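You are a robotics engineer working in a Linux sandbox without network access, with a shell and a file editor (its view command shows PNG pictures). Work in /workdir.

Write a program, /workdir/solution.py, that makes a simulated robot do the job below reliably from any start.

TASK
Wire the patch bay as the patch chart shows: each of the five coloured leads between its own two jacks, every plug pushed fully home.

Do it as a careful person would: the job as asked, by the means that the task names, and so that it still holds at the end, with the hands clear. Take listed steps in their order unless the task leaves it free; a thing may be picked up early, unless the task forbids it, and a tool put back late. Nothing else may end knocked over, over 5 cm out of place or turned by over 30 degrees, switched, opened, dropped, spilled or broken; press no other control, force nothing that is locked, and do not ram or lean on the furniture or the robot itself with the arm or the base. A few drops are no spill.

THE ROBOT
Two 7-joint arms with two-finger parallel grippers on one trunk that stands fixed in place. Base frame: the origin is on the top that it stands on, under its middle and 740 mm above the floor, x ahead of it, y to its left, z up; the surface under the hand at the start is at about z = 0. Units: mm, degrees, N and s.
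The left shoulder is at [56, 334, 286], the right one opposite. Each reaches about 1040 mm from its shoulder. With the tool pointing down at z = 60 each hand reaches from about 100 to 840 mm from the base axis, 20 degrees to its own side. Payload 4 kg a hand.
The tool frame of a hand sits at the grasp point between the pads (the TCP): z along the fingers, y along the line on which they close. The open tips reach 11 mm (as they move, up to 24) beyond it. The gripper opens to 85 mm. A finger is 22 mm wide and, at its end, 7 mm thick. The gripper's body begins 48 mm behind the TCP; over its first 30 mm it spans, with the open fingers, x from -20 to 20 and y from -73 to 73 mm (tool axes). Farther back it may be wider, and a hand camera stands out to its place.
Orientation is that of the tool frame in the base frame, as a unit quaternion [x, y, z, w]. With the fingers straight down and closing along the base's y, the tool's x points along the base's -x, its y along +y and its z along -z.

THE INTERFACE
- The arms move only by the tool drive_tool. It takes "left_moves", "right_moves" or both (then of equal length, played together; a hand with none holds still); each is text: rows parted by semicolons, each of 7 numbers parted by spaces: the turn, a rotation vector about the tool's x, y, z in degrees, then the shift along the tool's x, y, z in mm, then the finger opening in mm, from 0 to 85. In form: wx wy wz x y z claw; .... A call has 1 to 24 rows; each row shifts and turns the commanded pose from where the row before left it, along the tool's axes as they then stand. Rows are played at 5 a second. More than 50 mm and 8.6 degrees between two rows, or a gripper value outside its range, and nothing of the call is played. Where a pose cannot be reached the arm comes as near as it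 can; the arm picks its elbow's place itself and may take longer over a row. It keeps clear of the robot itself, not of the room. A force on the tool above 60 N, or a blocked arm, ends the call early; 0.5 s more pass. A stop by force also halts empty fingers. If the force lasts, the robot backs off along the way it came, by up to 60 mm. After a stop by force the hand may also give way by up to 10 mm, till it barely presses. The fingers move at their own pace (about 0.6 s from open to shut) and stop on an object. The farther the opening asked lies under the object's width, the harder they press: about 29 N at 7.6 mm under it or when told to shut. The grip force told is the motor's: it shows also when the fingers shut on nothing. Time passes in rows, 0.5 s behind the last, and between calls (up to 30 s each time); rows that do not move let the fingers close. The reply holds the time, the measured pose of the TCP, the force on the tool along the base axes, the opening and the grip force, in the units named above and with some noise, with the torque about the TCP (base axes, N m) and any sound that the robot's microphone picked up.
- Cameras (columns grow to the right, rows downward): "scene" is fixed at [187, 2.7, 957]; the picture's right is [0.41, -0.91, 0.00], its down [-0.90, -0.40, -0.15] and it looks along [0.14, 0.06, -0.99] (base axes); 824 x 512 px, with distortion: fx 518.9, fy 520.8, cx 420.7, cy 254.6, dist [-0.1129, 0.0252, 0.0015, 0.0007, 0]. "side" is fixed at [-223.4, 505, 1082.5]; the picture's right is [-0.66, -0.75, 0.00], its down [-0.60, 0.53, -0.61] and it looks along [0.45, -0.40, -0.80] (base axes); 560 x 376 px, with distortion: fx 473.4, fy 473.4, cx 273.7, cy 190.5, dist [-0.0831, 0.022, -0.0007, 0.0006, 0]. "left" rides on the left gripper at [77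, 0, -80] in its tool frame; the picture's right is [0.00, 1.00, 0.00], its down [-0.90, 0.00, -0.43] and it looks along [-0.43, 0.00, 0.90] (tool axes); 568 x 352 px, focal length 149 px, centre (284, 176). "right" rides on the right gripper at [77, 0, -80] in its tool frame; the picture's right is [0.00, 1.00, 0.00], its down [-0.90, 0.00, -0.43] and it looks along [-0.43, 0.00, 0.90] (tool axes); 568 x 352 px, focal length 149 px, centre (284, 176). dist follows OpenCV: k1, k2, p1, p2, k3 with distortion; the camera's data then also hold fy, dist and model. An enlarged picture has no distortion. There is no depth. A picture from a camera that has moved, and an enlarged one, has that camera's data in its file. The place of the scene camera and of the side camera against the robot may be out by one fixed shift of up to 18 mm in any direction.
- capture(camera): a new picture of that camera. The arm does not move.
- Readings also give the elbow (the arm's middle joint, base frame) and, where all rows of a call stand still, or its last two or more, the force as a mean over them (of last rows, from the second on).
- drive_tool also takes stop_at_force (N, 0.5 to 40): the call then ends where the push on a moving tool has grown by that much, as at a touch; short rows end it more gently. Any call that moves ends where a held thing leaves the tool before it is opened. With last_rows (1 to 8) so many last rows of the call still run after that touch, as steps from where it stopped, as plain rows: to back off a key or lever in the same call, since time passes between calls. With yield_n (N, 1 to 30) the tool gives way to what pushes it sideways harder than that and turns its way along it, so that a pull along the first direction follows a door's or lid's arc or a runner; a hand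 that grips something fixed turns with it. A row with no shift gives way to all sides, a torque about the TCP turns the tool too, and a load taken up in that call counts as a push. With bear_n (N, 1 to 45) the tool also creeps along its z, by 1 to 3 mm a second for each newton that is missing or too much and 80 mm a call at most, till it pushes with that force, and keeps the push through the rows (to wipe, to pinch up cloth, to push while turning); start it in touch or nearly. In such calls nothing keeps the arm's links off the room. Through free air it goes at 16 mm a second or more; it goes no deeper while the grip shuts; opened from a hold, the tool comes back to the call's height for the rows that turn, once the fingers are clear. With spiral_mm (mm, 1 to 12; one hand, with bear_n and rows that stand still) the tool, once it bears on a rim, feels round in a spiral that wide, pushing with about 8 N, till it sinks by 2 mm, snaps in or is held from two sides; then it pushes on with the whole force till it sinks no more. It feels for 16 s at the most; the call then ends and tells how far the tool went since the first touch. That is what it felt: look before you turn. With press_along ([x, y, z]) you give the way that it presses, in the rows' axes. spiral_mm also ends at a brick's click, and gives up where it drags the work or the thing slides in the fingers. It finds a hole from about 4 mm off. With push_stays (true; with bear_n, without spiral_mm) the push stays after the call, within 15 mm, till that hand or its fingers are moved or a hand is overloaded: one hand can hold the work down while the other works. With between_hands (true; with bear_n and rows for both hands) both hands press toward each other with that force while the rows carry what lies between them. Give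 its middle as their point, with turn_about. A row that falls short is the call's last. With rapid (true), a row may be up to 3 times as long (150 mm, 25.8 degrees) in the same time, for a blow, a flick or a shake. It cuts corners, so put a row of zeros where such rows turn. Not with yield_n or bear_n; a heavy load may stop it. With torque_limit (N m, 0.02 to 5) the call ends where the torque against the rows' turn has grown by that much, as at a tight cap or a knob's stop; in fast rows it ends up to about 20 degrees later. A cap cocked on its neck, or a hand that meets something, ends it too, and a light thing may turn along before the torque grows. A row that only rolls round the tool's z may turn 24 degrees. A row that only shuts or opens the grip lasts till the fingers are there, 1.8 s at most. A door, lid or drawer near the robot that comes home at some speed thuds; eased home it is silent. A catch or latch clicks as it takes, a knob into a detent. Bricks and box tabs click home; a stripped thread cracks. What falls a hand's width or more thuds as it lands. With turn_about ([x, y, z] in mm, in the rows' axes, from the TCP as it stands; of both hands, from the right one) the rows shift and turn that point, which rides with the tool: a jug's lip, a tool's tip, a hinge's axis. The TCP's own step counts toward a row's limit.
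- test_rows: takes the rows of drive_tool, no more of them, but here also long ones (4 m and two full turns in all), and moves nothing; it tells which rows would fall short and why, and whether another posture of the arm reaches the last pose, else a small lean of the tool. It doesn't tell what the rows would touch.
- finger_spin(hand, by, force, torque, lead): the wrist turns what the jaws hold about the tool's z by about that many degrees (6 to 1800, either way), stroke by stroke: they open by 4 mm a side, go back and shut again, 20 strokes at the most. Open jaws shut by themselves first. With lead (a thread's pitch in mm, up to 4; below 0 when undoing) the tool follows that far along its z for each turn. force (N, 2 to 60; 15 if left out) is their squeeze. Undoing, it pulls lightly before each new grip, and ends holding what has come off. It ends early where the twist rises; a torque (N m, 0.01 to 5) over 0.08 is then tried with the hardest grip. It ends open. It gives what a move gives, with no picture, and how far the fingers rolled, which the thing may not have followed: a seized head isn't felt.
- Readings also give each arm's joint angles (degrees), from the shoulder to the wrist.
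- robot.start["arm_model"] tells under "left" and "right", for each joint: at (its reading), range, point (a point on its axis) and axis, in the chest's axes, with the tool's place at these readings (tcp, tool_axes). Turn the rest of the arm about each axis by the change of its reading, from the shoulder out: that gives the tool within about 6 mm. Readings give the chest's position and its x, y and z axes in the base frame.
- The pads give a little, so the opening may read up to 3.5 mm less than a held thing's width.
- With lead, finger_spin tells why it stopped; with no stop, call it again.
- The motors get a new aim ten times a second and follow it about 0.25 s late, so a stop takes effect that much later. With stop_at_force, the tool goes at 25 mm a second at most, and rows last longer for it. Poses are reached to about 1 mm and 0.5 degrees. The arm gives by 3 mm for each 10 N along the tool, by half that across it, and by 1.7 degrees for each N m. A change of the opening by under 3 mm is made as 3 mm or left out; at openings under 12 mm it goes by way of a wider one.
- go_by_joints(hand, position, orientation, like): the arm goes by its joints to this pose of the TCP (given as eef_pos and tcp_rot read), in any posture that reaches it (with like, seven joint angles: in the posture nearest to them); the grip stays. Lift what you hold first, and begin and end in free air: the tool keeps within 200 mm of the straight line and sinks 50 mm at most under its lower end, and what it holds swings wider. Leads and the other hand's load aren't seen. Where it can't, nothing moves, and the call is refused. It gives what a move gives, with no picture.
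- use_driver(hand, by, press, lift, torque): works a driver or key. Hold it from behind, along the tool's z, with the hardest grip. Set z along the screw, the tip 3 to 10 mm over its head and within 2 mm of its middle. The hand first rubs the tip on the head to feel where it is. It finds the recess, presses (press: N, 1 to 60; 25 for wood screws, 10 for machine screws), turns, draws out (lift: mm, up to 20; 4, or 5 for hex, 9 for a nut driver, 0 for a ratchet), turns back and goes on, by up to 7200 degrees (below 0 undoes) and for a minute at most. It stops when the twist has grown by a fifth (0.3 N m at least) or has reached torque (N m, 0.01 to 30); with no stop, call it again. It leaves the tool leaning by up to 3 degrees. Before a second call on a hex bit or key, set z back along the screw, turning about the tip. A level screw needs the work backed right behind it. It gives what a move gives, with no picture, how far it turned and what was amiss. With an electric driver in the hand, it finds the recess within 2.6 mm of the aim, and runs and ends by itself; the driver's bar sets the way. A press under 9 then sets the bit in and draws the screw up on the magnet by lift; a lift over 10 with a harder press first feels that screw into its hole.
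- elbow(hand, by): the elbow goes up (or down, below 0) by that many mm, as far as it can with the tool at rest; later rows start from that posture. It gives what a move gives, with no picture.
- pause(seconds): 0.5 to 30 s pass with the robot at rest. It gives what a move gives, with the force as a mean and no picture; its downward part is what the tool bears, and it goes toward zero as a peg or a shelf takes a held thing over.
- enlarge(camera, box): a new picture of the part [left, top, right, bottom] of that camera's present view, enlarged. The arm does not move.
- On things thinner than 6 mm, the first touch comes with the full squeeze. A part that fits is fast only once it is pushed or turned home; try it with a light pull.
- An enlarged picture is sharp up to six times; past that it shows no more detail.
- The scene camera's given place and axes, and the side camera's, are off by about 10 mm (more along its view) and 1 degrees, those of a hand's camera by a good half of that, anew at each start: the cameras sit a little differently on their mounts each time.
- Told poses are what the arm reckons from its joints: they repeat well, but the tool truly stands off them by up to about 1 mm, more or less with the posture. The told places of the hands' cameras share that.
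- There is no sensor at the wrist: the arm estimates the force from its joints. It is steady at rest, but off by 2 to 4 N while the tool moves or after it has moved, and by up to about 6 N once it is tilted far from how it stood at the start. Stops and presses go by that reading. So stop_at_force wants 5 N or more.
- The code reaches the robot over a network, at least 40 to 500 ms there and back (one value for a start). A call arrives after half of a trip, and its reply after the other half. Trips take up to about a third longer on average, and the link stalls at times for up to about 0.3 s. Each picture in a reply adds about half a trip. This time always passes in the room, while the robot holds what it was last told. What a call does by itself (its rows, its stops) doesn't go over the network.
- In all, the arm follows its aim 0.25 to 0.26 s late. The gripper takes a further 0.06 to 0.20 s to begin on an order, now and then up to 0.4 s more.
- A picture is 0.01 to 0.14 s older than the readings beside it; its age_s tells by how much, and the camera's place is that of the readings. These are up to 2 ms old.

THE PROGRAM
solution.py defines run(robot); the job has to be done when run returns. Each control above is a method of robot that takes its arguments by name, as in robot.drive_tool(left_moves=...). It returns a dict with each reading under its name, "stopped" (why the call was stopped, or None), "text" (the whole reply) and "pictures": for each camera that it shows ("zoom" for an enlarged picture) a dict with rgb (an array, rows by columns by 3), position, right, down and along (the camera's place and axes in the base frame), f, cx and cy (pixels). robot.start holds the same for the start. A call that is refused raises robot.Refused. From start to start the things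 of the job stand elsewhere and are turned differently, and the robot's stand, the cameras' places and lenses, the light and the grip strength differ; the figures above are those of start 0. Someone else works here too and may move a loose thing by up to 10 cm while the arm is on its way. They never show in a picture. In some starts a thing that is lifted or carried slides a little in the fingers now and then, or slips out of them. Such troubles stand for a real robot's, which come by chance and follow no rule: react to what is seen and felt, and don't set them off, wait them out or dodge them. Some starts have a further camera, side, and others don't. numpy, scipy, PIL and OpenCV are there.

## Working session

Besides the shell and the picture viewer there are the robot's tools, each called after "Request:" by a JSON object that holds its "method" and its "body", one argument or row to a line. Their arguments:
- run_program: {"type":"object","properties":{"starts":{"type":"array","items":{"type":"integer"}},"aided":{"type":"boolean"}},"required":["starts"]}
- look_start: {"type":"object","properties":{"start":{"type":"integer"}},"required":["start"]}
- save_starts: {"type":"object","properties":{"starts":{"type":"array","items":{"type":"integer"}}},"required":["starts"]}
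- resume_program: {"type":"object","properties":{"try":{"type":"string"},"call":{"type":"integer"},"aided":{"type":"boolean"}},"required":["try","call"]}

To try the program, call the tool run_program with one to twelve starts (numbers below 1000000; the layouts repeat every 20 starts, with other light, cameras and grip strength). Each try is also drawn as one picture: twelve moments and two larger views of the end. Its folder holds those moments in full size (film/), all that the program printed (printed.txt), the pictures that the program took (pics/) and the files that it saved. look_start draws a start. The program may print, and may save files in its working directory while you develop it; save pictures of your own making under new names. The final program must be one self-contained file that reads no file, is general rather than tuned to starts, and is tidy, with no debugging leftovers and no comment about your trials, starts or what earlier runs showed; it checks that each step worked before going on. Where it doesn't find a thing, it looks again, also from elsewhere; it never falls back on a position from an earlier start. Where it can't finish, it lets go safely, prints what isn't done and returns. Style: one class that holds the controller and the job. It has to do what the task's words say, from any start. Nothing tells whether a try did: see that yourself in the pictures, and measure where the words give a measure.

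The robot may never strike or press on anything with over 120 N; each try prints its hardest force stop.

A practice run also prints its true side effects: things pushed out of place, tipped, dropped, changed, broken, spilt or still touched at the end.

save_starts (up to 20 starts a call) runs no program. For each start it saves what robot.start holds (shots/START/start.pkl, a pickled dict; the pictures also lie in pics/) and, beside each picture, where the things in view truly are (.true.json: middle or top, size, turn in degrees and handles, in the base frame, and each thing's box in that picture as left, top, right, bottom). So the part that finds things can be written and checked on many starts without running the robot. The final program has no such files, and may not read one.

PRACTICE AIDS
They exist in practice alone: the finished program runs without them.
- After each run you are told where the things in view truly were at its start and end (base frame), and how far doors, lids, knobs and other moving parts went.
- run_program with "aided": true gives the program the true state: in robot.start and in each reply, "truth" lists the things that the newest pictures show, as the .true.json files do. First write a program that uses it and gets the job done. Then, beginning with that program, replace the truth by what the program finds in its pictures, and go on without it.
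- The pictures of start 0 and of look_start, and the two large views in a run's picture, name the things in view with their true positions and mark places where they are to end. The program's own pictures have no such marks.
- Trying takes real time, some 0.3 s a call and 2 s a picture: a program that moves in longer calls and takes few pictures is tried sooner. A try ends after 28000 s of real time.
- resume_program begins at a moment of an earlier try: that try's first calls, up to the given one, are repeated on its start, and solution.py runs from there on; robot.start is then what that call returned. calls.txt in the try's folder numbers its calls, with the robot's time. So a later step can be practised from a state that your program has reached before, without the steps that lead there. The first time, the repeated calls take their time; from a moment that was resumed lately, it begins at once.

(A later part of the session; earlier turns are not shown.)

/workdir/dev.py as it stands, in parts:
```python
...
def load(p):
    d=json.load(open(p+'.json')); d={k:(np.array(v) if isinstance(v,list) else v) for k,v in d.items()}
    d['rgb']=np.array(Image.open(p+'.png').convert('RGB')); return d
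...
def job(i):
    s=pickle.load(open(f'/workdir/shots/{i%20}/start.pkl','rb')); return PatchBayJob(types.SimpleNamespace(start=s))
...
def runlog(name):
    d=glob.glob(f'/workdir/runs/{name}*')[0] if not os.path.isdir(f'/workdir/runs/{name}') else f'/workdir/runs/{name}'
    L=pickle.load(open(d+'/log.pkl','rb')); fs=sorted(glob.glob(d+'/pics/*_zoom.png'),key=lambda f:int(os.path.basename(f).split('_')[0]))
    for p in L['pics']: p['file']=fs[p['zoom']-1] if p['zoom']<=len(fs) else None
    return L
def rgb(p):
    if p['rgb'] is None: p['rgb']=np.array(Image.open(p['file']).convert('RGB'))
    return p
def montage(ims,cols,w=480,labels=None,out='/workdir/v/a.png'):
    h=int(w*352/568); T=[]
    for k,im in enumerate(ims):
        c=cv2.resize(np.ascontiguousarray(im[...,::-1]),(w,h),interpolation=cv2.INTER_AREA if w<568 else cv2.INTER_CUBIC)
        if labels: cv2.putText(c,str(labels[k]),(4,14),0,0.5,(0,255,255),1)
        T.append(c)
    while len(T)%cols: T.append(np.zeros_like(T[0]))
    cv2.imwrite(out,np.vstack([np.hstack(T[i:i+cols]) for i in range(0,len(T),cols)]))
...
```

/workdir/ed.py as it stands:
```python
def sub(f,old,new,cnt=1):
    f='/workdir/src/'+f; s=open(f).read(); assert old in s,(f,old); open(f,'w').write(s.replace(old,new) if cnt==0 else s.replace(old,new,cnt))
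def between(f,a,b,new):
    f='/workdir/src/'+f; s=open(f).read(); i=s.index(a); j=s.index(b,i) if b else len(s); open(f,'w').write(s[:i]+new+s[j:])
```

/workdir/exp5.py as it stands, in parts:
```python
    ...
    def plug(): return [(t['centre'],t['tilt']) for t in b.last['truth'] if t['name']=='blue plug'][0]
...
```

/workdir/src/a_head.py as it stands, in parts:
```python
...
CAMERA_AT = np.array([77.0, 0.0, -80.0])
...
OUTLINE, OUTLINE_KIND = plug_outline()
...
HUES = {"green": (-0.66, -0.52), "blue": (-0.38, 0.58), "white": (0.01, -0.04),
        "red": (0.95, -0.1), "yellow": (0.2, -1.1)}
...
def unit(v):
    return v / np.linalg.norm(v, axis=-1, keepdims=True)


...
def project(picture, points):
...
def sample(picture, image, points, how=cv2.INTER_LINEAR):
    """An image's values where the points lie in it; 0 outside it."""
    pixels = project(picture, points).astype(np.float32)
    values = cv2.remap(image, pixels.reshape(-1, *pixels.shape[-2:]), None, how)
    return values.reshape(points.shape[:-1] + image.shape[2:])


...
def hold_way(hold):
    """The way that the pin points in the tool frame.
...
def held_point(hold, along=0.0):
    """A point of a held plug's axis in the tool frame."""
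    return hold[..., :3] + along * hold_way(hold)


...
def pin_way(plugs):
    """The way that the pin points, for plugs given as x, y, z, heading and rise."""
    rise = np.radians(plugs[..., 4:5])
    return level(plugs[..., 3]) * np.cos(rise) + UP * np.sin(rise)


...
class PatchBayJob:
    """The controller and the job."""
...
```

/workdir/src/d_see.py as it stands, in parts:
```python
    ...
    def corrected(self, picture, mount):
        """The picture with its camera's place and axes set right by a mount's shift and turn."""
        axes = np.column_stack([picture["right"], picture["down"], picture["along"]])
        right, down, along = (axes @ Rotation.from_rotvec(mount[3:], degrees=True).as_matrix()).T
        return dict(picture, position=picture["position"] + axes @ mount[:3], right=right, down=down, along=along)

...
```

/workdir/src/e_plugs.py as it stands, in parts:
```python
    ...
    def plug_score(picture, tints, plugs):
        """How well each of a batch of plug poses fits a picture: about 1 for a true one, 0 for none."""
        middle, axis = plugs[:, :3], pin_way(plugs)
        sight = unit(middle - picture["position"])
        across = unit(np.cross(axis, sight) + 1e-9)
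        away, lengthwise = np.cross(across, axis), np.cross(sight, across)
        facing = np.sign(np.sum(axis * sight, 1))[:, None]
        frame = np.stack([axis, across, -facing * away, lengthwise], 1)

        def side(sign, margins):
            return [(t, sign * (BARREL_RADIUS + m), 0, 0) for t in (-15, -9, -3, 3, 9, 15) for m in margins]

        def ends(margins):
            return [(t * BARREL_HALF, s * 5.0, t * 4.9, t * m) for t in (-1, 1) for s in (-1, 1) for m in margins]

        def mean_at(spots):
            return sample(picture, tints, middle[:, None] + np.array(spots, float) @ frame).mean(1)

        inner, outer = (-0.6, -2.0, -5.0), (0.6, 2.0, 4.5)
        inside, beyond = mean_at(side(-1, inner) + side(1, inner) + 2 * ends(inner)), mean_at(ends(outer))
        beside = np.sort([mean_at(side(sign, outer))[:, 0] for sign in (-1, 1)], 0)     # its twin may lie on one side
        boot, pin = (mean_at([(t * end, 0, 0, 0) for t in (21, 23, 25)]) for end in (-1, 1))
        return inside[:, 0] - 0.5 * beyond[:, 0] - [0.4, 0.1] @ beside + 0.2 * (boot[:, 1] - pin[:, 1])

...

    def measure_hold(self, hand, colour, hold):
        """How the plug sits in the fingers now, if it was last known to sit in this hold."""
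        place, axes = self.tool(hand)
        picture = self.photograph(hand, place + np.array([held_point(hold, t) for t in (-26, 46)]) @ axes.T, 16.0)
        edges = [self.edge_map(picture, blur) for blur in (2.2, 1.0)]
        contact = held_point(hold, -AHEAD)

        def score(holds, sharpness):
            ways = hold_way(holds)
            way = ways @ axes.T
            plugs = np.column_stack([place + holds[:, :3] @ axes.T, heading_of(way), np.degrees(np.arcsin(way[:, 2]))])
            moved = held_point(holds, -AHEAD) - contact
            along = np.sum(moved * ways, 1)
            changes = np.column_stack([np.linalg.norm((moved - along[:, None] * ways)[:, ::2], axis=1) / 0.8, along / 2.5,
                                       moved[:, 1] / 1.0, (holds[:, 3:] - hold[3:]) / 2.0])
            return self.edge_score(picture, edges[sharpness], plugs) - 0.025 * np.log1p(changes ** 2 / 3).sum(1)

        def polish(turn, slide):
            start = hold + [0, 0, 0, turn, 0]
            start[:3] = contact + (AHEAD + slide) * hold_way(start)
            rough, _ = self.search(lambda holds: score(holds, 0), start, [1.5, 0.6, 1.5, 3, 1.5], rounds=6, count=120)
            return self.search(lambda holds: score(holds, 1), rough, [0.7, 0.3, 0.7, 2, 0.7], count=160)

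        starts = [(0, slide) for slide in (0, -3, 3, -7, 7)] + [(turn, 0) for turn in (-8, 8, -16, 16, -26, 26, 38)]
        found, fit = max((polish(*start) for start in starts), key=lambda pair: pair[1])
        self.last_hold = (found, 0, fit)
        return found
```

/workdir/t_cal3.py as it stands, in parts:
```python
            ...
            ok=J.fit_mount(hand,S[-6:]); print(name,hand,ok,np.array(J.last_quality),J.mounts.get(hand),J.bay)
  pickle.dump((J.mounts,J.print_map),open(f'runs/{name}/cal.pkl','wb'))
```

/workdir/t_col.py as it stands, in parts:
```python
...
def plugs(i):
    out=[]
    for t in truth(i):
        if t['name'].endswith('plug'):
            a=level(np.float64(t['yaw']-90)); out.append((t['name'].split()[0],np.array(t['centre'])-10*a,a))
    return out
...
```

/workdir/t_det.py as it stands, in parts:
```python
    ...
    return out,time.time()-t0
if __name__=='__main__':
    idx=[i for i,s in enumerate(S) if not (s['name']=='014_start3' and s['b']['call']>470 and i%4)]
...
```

View /workdir/v/a.png

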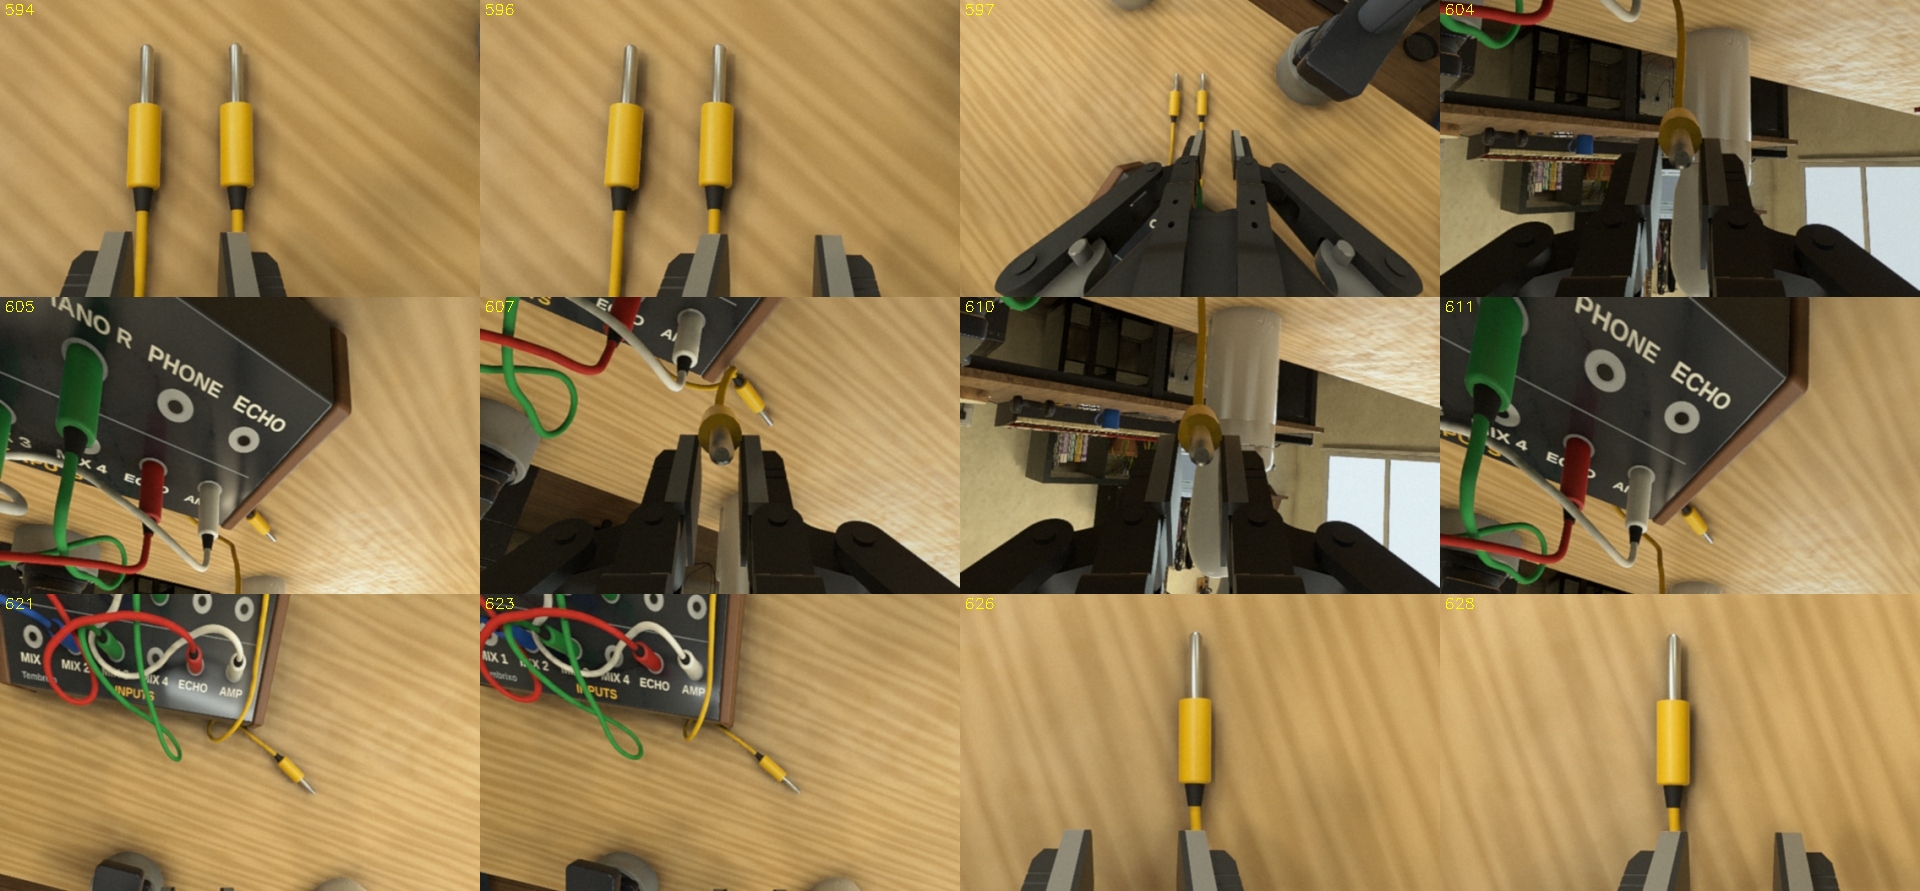

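```bash
cd /workdir && cat t_hold.py; cat > t_hold.py <<'E'
from dev import *
from multiprocessing import Pool
cv2.setNumThreads(1)
def collect(names):
    out=[]
    for name in names:
        L=runlog(name); cal=pickle.load(open(f'runs/{name}/cal.pkl','rb'))[0] if os.path.exists(f'runs/{name}/cal.pkl') else None
        for p in L['pics']:
            if isinstance(p['tag'],tuple) and p['tag'][0]=='hold' and p['file']:
                if cal:
                    told=json.load(open(p['file'][:-4]+'.json')); q=PatchBayJob.corrected(None,{k:np.array(told[k]) for k in ('position','right','down','along')},cal[p['hand']]); p.update(q)
                out.append((name,p))
    return out
def work(a):
    name,p=a; J=job(int(name.split('start')[1])); J.tool=lambda hand:p['tool']; J.photograph=lambda *a:rgb(p)
    _,colour,hold=p['tag'][:3]; hold=np.r_[hold,0][:5]; place,axes=p['tool']
    h=J.measure_hold(p['hand'],hold); fit=J.last_hold[2]; h=J.last_hold[0]
    T=[t for t in p['truth'] or [] if t['name']==colour+' plug' and np.linalg.norm(t['centre']-place)<60]
    if not T: return None
    t=T[0]; c=(t['centre']-place)@axes; sight=unit(c-CAMERA_AT); d=held_point(h,10)-c
    tilt=np.degrees(np.arccos(-(axes@hold_way(h))[2]))
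    im=rgb(p)['rgb'].copy(); way=axes@hold_way(h)
    for tt,r in ((-28,3),(-18,7),(18,7),(18,3.175),(48,1.9)):
        u=unit(np.cross(way,axes[:,1])); v=np.cross(way,u); a=np.linspace(0,6.283,24)[:,None]
        for q in project(p,place+axes@held_point(h,tt)+r*(np.cos(a)*u+np.sin(a)*v)): cv2.circle(im,tuple(np.rint(q).astype(int)),0,(0,255,255),-1)
    return dict(name=name,call=p['call'],hand=p['hand'],colour=colour,dh=h-hold,fit=fit,tilt=tilt,true=t.get('tilt',0),depth=d@sight,y=d[1],im=im,angle=hold[3])
if __name__=='__main__':
    A=collect(sys.argv[1:])
    with Pool(2) as P: R=[r for r in P.map(work,A) if r]
    ok=[r for r in R if r['fit']>1.08]
    e=np.array([abs(r['tilt']-r['true']) for r in ok]); print(len(R),len(ok),'tilt err',np.percentile(e,[50,75,90,97]))
    for key in sorted({(r['name'],r['hand']) for r in ok}):
        g=[r for r in ok if (r['name'],r['hand'])==key]; print(key,len(g),'depth',np.percentile([r['depth'] for r in g],[10,50,90]),'y',np.percentile([r['y'] for r in g],[10,50,90]))
    for k in HUES:
        g=[r for r in ok if r['colour']==k]
        if g: print(k,len(g),'depth',np.percentile([r['depth'] for r in g],[10,50,90]),'fit',np.percentile([r['fit'] for r in g],[0,50]))
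    bad=sorted(R,key=lambda r:-abs(r['tilt']-r['true'])-abs(r['depth']))[:12]
    for r in bad: print(r['name'],r['call'],r['colour'],r['angle'],r['dh'],'fit %.2f tilt %.1f true %d depth %.1f'%(r['fit'],r['tilt'],r['true'],r['depth']))
    montage([r['im'][:,140:428].repeat(2,1) for r in bad],4,480,[r['call'] for r in bad]) if 0 else cv2.imwrite('v/a.png',np.vstack([np.hstack([r['im'][:,150:418,::-1] for r in bad[i:i+6]]) for i in (0,6)]))
E
python - <<'E'
from ed import *
sub('e_plugs.py','def measure_hold(self, hand, colour, hold):','def measure_hold(self, hand, hold):')
E
OMP_NUM_THREADS=1 OPENBLAS_NUM_THREADS=1 python t_hold.py 011_start0 011_start3 014_start0 014_start3 015_start0
```

```text
from dev import *
def plugs_of(holds,place,axes):
    way=hold_way(holds)@axes.T
    return np.column_stack([place+holds[:,:3]@axes.T,heading_of(way),np.degrees(np.arcsin(way[:,2]))])
def draw(p,plug,im=None,col=(255,0,255)):
    im=p['rgb'].copy() if im is None else im
    a=pin_way(plug); s=unit(np.cross(a,plug[:3]-p['position']))
    for t,r in ((-28,3),(-18,7),(18,7),(48,2)):
        w=np.cross(a,s); ph=np.linspace(0,2*np.pi,30)[:,None]
        cv2.polylines(im,[np.int32(project(p,plug[:3]+t*a+r*(np.cos(ph)*s+np.sin(ph)*w))*16)],False,col,1,cv2.LINE_AA,4)
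    return im
def cases(names):
  for name in names:
    for p in runlog(name)['pics']:
        if not p['tag'] or p['tag']=='inspect' or not p['file']: continue
        T=[t for t in p['truth'] if t['name']==p['tag'][1]+' plug' and np.linalg.norm(t['centre']-p['tool'][0])<60]
        h=p['tag'][2]
        if len(h)==3: h=np.r_[h[0],0,h[1],h[2]]
        if len(h)==4: h=np.r_[h,0]
        if T: yield name,rgb(p),p['tag'][1],h,T[0]
def measure(J,p,colour,hold):
    J.tool=lambda hand:p['tool']; J.photograph=lambda *a:p
    J.measure_hold('left',colour,hold); return J.last_hold
if __name__=='__main__':
    import dev
    J=job(3); ims=[]; lab=[]; E=[]
    dev.PRIOR_W=float(os.environ.get('PW',0.05)); dev.TINT_W=float(os.environ.get('TW',0.5))
    for name,p,colour,hold,t in cases(sys.argv[2:]):
        if sys.argv[1]!='all' and colour!=sys.argv[1]: continue
        place,axes=p['tool']; h,f,e=measure(J,p,colour,hold); c=(t['centre']-place)@axes
        tilt=lambda h: np.degrees(np.arccos(-(axes@hold_way(h))[2]))
        if not os.environ.get('Q'): print(name[-6:],p['call'],p['hand'][0],colour[0],'tilt',t['tilt'],'est %.1f'%tilt(h),'(%.1f %.1f)'%(h[3]+stance_of(place,axes)[5],h[4]),'prior %.1f'%tilt(hold),'dcentre',held_point(h,10)-c,'prior',held_point(hold,10)-c,'%.2f'%(e))
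        E.append([tilt(h)-t['tilt'],*(held_point(h,10)-c)])
        ims.append(np.hstack([p['rgb'][:,142:426],draw(p,plugs_of(h[None],place,axes)[0])[:,142:426]])); lab.append(p['call'])
    E=np.abs(E); print('median',np.median(E,0),'mean',E.mean(0),'p90',np.percentile(E,90,axis=0),'max',E.max(0))
    montage(ims[:9],3,640,lab)
84 80 tilt err [0.63 1.   2.42 7.87]
('011_start0', 'left') 7 depth [-0.21  1.04  1.4 ] y [-0.98  0.73  1.1 ]
('011_start0', 'right') 4 depth [-0.25  0.72  0.9 ] y [0.5  0.81 1.25]
('011_start3', 'left') 11 depth [-1.57 -0.85  0.33] y [0.83 1.3  1.51]
('011_start3', 'right') 3 depth [-0.19 -0.05  0.13] y [-0.6   0.42  0.57]
('014_start0', 'left') 11 depth [0.09 0.66 1.45] y [-1.01 -0.66  0.97]
('014_start0', 'right') 22 depth [1.13 2.06 6.57] y [0.12 0.64 1.02]
('014_start3', 'left') 8 depth [-0.28  0.78  1.53] y [0.09 0.56 1.64]
('014_start3', 'right') 8 depth [0.09 0.92 2.49] y [0.05 0.76 0.9 ]
('015_start0', 'right') 6 depth [1.06 1.39 1.91] y [0.32 0.73 1.05]
green 12 depth [-0.84  0.31  0.68] fit [1.14 1.47]
blue 35 depth [0.11 1.78 6.34] fit [1.26 1.73]
white 16 depth [-1.31  0.09  1.1 ] fit [1.3  1.58]
red 12 depth [0.09 0.96 1.73] fit [1.3  1.51]
yellow 5 depth [0.36 1.29 1.48] fit [1.42 1.51]
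014_start0 607 yellow 55.0 [ 8.81 -0.82 -0.74  2.26  4.03] fit 0.92 tilt 32.9 true 135 depth -1.4
014_start0 610 yellow 55.0 [-1.32 -0.8  -0.45  0.36 -1.74] fit 0.87 tilt 6.2 true 102 depth 4.3
014_start0 604 yellow 55.0 [  3.39  -1.46  -9.22 -32.13   1.66] fit 0.87 tilt 32.4 true 104 depth -0.7
014_start3 201 blue 45.0 [ 7.08  0.84  8.7   6.74 -0.53] fit 1.26 tilt 14.0 true 2 depth 2.2
011_start3 323 white 38.53662880792836 [ 0.27  0.68  0.15 16.74  0.68] fit 1.30 tilt 16.6 true 8 depth -4.0
014_start3 169 blue 45.0 [-4.65  0.   -3.84 -3.12 -4.7 ] fit 0.82 tilt 5.5 true 16 depth -0.2
014_start3 378 red 45.0 [-1.7   0.63  2.92  1.87 -0.3 ] fit 1.37 tilt 2.6 true 11 depth 1.1
014_start3 180 blue 45.0 [ 7.51  1.19  7.1   0.36 -0.99] fit 1.41 tilt 1.1 true 8 depth 2.1
014_start0 287 blue 45.0 [-3.84  1.13  5.29 -4.71 -0.08] fit 1.74 tilt 4.6 true 7 depth 6.6
014_start0 159 blue 45.0 [ 2.06  0.84  3.54 -6.23  0.38] fit 1.74 tilt 6.2 true 8 depth 6.7
014_start0 357 blue 45.0 [-2.82  0.83  4.1  -5.01  0.17] fit 1.71 tilt 1.0 true 2 depth 7.3
014_start3 360 red 45.0 [-2.23  0.7   2.72  4.46 -0.33] fit 1.37 tilt 8.7 true 2 depth 1.3
```

View /workdir/v/a.png

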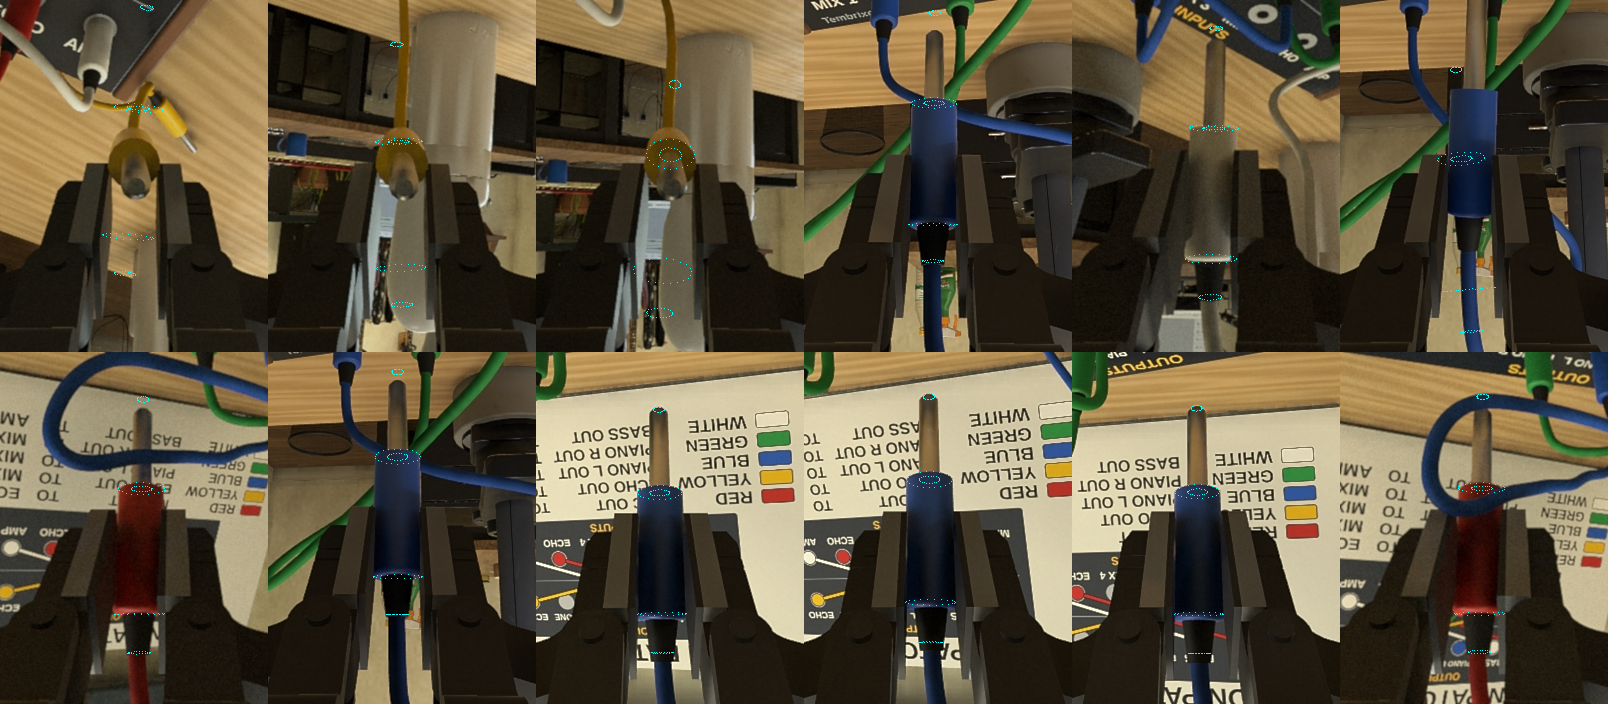

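```bash
cd /workdir && cat > t_shape.py <<'E'
from dev import *
S=pickle.load(open('pairs.pkl','rb')); D=pickle.load(open('det.pkl','rb'))
acc={}
for d in D:
    if d['p'] is None or d['d']>4 or d['f']<.9 or abs(d['p'][4])>3 or not S[d['i']]['close']: continue
    for key in 'ab':
        p=rgb(S[d['i']][key]); plug=d['p']; a=pin_way(plug); s=unit(plug[:3]-p['position'])
        if abs(a@s)>.3 or np.linalg.norm(plug[:3]-p['position'])>230: continue
        c=unit(np.cross(a,s)); t,u=np.meshgrid(np.arange(-40,56,.05),np.arange(-10,10,.05))
        im=sample(p,p['rgb'],plug[:3]+t[...,None]*a+u[...,None]*c,cv2.INTER_CUBIC)
        acc.setdefault(d['k'],[]).append(im.astype(np.float32))
rows=[]
for k,v in acc.items():
    print(k,len(v)); im=np.mean(v,0).astype(np.uint8).copy()
    for t in range(-40,56,2): cv2.line(im,((t+40)*20,0),((t+40)*20,20 if t%10 else 40),(0,0,0),1)
    for t,u,_,_ in OUTLINE[OUTLINE_KIND==0]: cv2.circle(im,(int((t+40)*20),int((u+10)*20)),2,(255,0,255),-1)
    for t in (-28,-18,18,48): cv2.circle(im,((t+40)*20,200),3,(255,0,255),-1)
    rows.append(im)
cv2.imwrite('v/a.png',np.vstack(rows[:4])[...,::-1])
E
python t_shape.py
```

```text
white 8
red 3
green 10
yellow 5
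```

View /workdir/v/a.png

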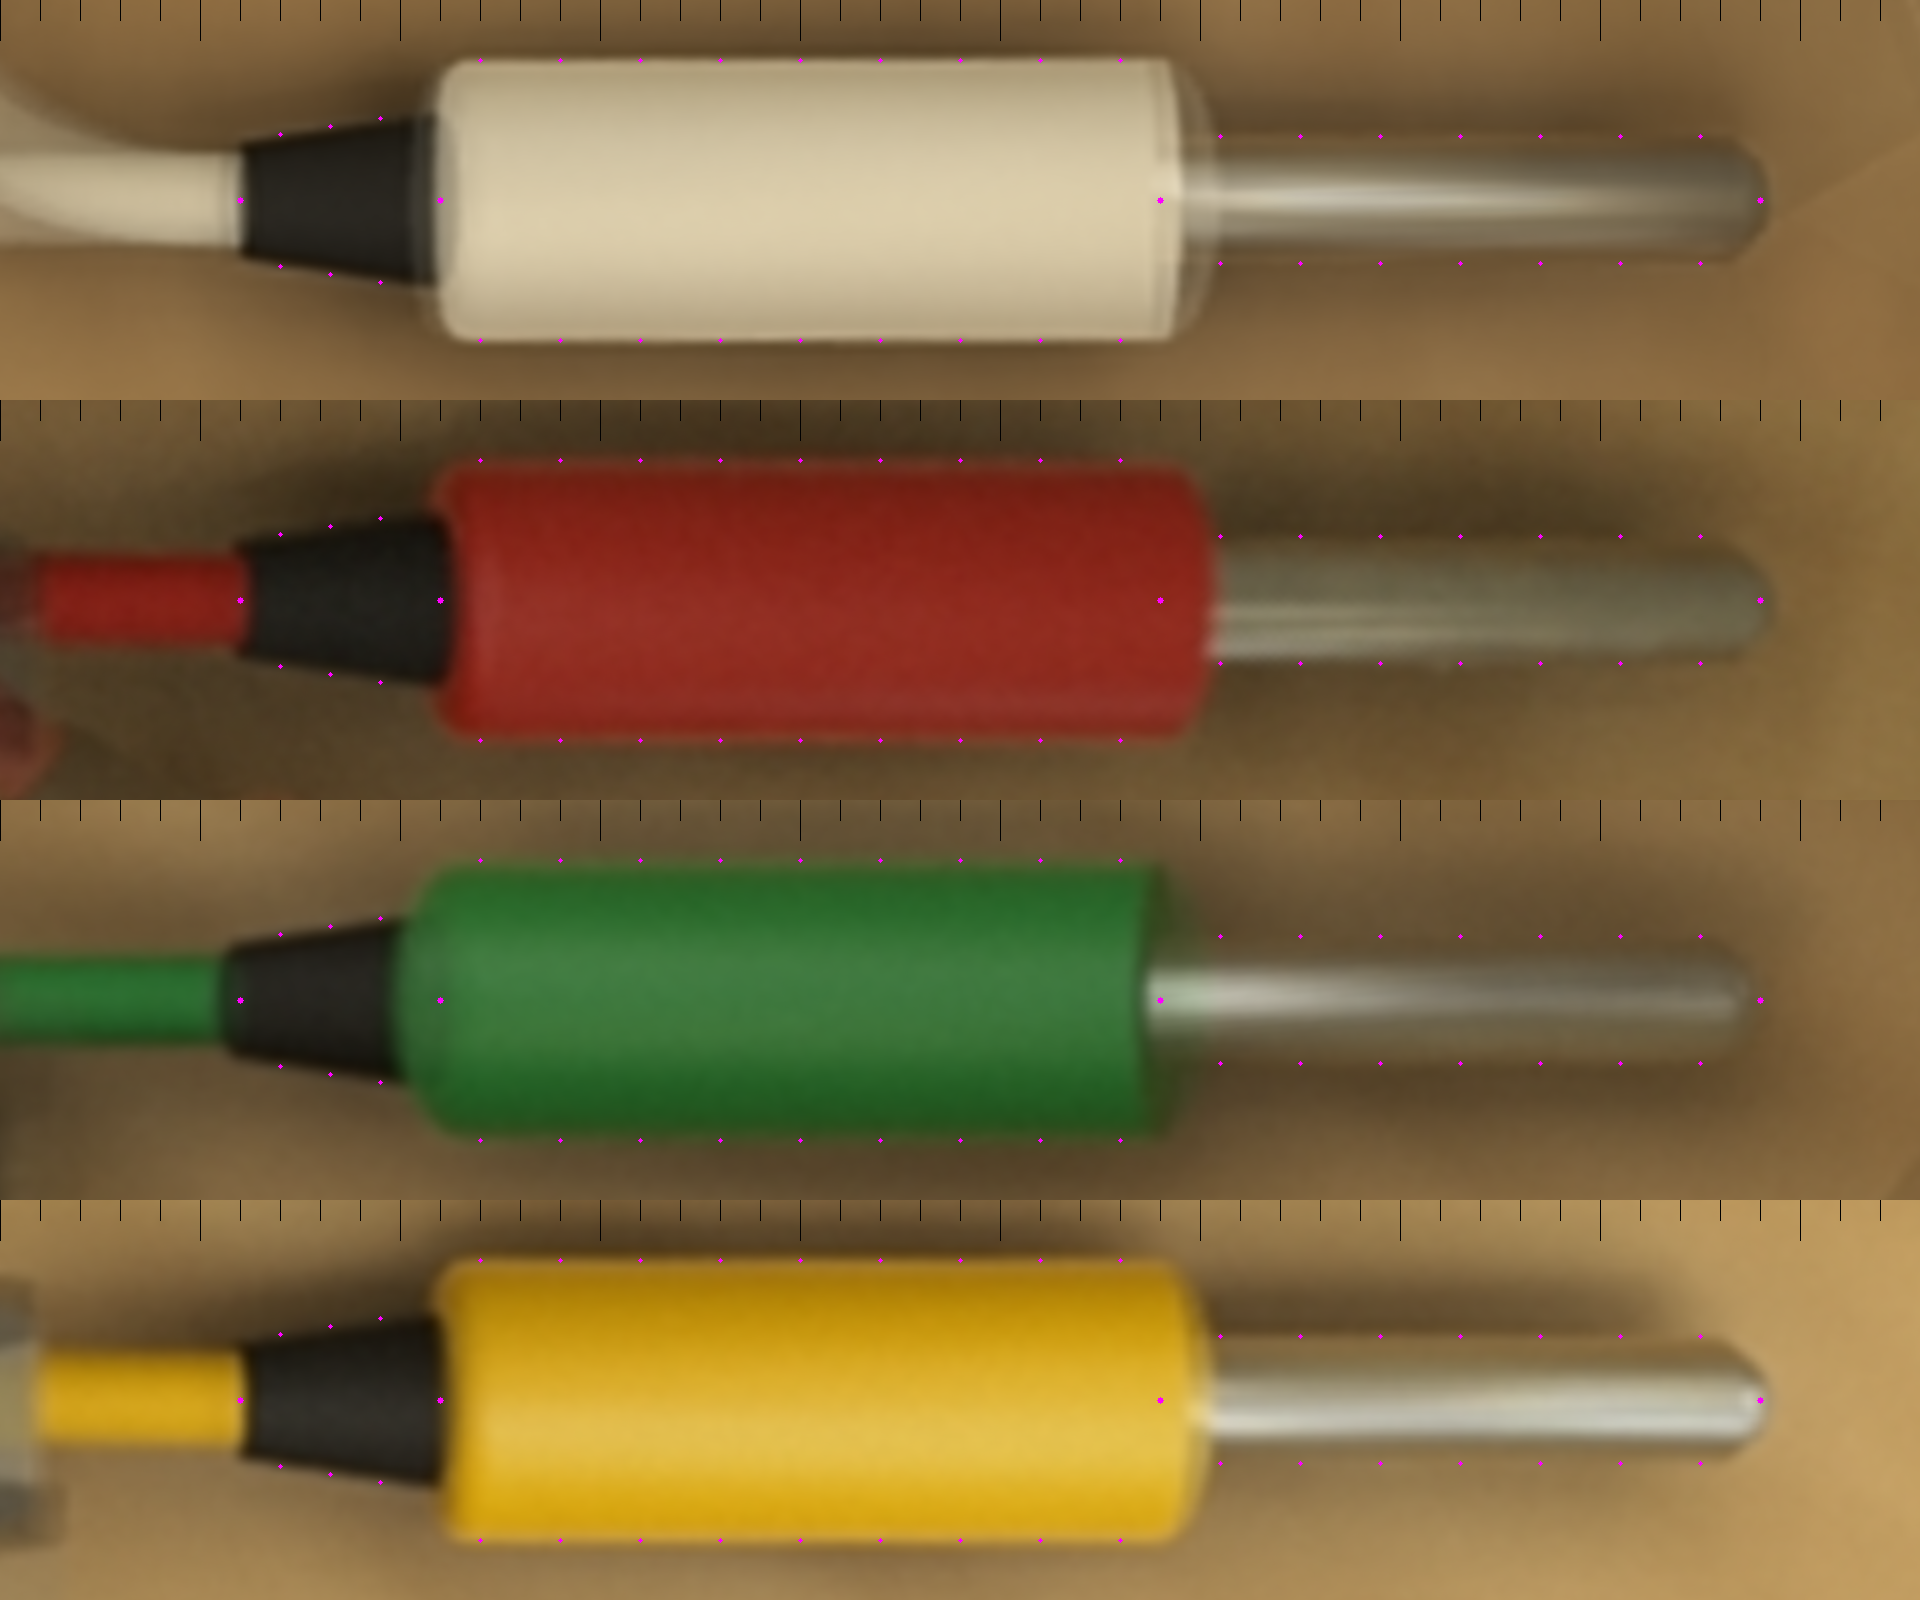

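```bash
cd /workdir && cat > t_hold2.py <<'E'
from t_hold import *
import dev
G=PatchBayJob.edge_score.__globals__
def outline(variant):
    sides=[(t,s*r,0.0,w,s*k) for s in (-1,1) for t,r,w,k in (*((t,7.0,1.0,0) for t in np.linspace(-16,16,9)),*((t,3.175,0.8,0) for t in np.linspace(21,45,7)),(-26,3.3,.5,.16),(-23.5,3.7,.5,.16),(-21,4.1,.5,.16),*([(43,3.175,.8,0),(46.7,2.75,1.5,-.9),(47.4,2.1,1.5,-1.1)] if variant else []))]
    outer=[(t,s*u,np.sqrt(r*r-u*u),w,0) for s in (-1,1) for t,r,u,w in ((18,7,4.3,1),(18,7,5.6,1),(-18,6.6,5.4,1),*([(48,1.5,.3,1.5),(48,1.5,.9,1.5)] if variant else [(48,1.9,.4,1.5),(48,1.9,1.3,1.5)]))]
    near=[(t,s*u,np.sqrt(r*r-u*u),w,0) for s in (-1,1) for t,r,u,w in ((18,7,.8,1),(18,7,2.3,1),*([(-18,4.6,.8,1),(-18,4.6,2.6,1)] if variant==2 else [(-18,6.6,1,1),(-18,6.6,3,1)]),(-28,3,.5,1),(-28,3,1.5,1))]
    return np.array(sides+outer+near),np.repeat([0,1,2],[len(sides),len(outer),len(near)])
def make(variant,power,floor):
    O,K=outline(variant)
    def edge_map(picture,blur):
        base=(picture['rgb'].astype(np.float32)+8)
        image=cv2.GaussianBlur(base**power,(0,0),blur)
        scale=0.5/power*cv2.GaussianBlur(base**power,(0,0),blur+3)**(0.5/power-1)
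        gx,gy=(cv2.Scharr(image,-1,*o)*(blur/32)*scale for o in ((1,0),(0,1)))
        return np.dstack([(gx*gx).sum(2),(gx*gy).sum(2),(gy*gy).sum(2)])
    def edge_score(picture,edges,plugs):
        middle,axis=plugs[:,None,:3],pin_way(plugs)[:,None]
        t,aside,off,weights,slope=O.T
        centres=middle+t[:,None]*axis; sight=unit(centres-picture['position']); across=unit(np.cross(axis,sight)+1e-9); away=np.cross(across,axis)
        side=np.where(K==1,-np.sign(t*np.sum(axis*sight,-1)),-1.0)
        points=centres+aside[:,None]*across+(side*off)[...,None]*away
        tangents=np.where(K[:,None]==0,axis+slope[:,None]*across,unit(off[:,None]*across-(side*aside)[...,None]*away))
        x,y=np.moveaxis(unit(project(picture,points+tangents)-project(picture,points)+1e-9),-1,0)
        xx,xy,yy=np.moveaxis(sample(picture,edges,points,cv2.INTER_CUBIC),-1,0)
        normal=np.sqrt(np.maximum(y*y*xx-2*x*y*xy+x*x*yy,0)); along=np.sqrt(np.maximum(x*x*xx+2*x*y*xy+y*y*yy,0))
        return np.log1p(np.maximum(normal-0.7*along,0)/floor)@weights/weights.sum()
    PatchBayJob.edge_map=staticmethod(edge_map); PatchBayJob.edge_score=staticmethod(edge_score)
A=[a for a in collect('011_start0 011_start3 014_start0 014_start3 015_start0'.split()) if a[1]['call'] not in (604,607,610)]
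for v in eval(sys.argv[1]):
    make(*v)
    with Pool(2) as P: R=[r for r in P.map(work,A) if r]
    e=np.array([abs(r['tilt']-r['true']) for r in R]); d=np.array([r['depth'] for r in R])
    print(v,'tilt',np.percentile(e,[50,75,90,97]),(e>3).sum(),'depth',np.percentile(d,[3,10,50,90,97]),'fit',np.percentile([r['fit'] for r in R],[0,5,50]),[(r['call'],round(r['tilt']-r['true']),round(r['depth'])) for r in R if abs(r['tilt']-r['true'])>3 or abs(r['depth'])>3.5],flush=True)
E
OMP_NUM_THREADS=1 OPENBLAS_NUM_THREADS=1 python t_hold2.py "[(0,.5,.25),(1,.5,.25),(2,.5,.25),(1,1.,.25),(2,1.,.25),(2,2.,.25),(2,1.,.12)]"
```

```text
(0, 0.5, 0.25) tilt [0.6  1.04 2.18 7.88] 8 depth [-1.21 -0.63  0.98  2.88  6.47] fit [0.82 1.3  1.58] [(47, 3, 0), (58, -4, 1), (323, 4, -2), (159, -2, 7), (173, -1, 6), (192, -1, 7), (337, -1, 5), (357, -1, 7), (463, 0, 5), (169, -10, 0), (180, -7, 2), (201, 9, 1), (360, 7, 1), (378, -9, 1)]
(1, 0.5, 0.25) tilt [0.45 0.85 1.55 3.2 ] 3 depth [-1.37 -0.89  0.77  2.54  5.39] fit [0.8  1.25 1.59] [(47, 4, 0), (159, -3, 6), (173, 0, 6), (192, -1, 6), (337, -1, 5), (463, 0, 5), (169, -11, 0), (201, 5, 2)]
(2, 0.5, 0.25) tilt [0.48 0.83 1.46 4.28] 4 depth [-1.37 -0.79  0.75  2.3   3.17] fit [0.81 1.25 1.56] [(47, 4, 0), (323, 10, -5), (173, 0, 6), (192, -1, 7), (169, -11, 0), (201, 5, 2)]
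(1, 1.0, 0.25) tilt [0.48 0.86 1.59 3.13] 3 depth [-1.41 -0.68  0.84  2.9   6.25] fit [0.78 1.24 1.57] [(47, 3, 0), (159, -3, 7), (173, 0, 6), (192, -1, 7), (337, -1, 4), (357, -1, 7), (463, 0, 5), (169, -11, -1), (201, 4, 2)]
(2, 1.0, 0.25) tilt [0.45 0.86 1.66 4.37] 4 depth [-1.44 -0.77  0.75  2.48  5.36] fit [0.78 1.23 1.55] [(47, 4, 0), (323, 10, -4), (159, -3, 6), (173, 0, 6), (192, -1, 6), (337, -1, 5), (169, -11, 0), (201, 5, 2)]
(2, 2.0, 0.25) tilt [0.39 0.76 1.46 2.15] 1 depth [-1.48 -0.9   0.76  3.25  5.45] fit [0.71 1.19 1.47] [(159, -3, 6), (173, 0, 6), (192, -1, 6), (337, -1, 4), (346, -1, 5), (463, 0, 5), (169, -11, 0)]
(2, 1.0, 0.12) tilt [0.45 0.99 1.69 7.54] 4 depth [-1.58 -0.76  0.78  2.94  6.16] fit [1.14 1.74 2.15] [(47, 4, 0), (323, 10, -5), (159, -3, 6), (173, 0, 6), (192, -1, 7), (287, -1, 4), (337, -1, 5), (475, 28, 10), (169, -11, -1)]
```

```bash
cd /workdir && cat > t_h3.py <<'E'
import sys; sys.argv=['','[]']
from t_hold2 import *
make(2,2.,.25)
ims=[]
for a in A:
    if a[0]=='014_start0' and a[1]['call'] in (173,192,463,124):
        r=work(a); p=a[1]; place,axes=p['tool']; t=[t for t in p['truth'] if t['name']==r['colour']+' plug' and np.linalg.norm(t['centre']-place)<60][0]
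        print(r['call'],r['dh'],r['depth'],t, (t['centre']-place)@axes, held_point(p['tag'][2],10),p['age_s'])
        im=cv2.resize((255*(r['im'][:,200:368]/255.)**.6).astype(np.uint8),None,fx=3,fy=3,interpolation=cv2.INTER_CUBIC)
        cv2.circle(im,tuple(((project(p,np.array(t['centre']))-[200,0]+.5)*3).astype(int)),3,(255,0,0),-1); ims.append(im)
cv2.imwrite('v/a.png',np.hstack(ims)[...,::-1])
E
python t_h3.py
```

```text
124 [ 1.01  0.49  2.74 -0.77 -1.34] 1.8708187313459181 {'name': 'blue plug', 'centre': [277.0, 94.0, 173.0], 'size': [14.0, 14.0, 76.0], 'yaw': -93.0, 'tilt': 2, 'foot_top_z': [134.0, 211.0]} [ 5.09 -0.3  30.67] [ 3.86  0.   29.87] 0.03
173 [ 2.3   1.14  3.31 -4.68 -0.41] 5.7099011245712745 {'name': 'blue plug', 'centre': [275.0, 95.0, 173.0], 'size': [14.0, 14.0, 76.0], 'yaw': -25.0, 'tilt': 2, 'foot_top_z': [135.0, 211.0]} [ 8.06  0.54 28.56] [ 3.86  0.   29.87] 0.031
192 [ 2.46  1.07  2.85 -4.55 -0.24] 6.0209402783106665 {'name': 'blue plug', 'centre': [274.0, 93.0, 175.0], 'size': [14.0, 14.0, 76.0], 'yaw': -24.0, 'tilt': 2, 'foot_top_z': [136.0, 213.0]} [ 8.42  0.18 27.83] [ 3.86  0.   29.87] 0.045
463 [-2.16  1.49  3.78 -0.87  0.37] 4.9651237120140586 {'name': 'white plug', 'centre': [286.0, -71.0, 172.0], 'size': [14.0, 14.0, 76.0], 'yaw': -119.0, 'tilt': 1, 'foot_top_z': [133.0, 210.0]} [10.44 -0.14 26.  ] [10.07  0.   26.31] 0.038
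```

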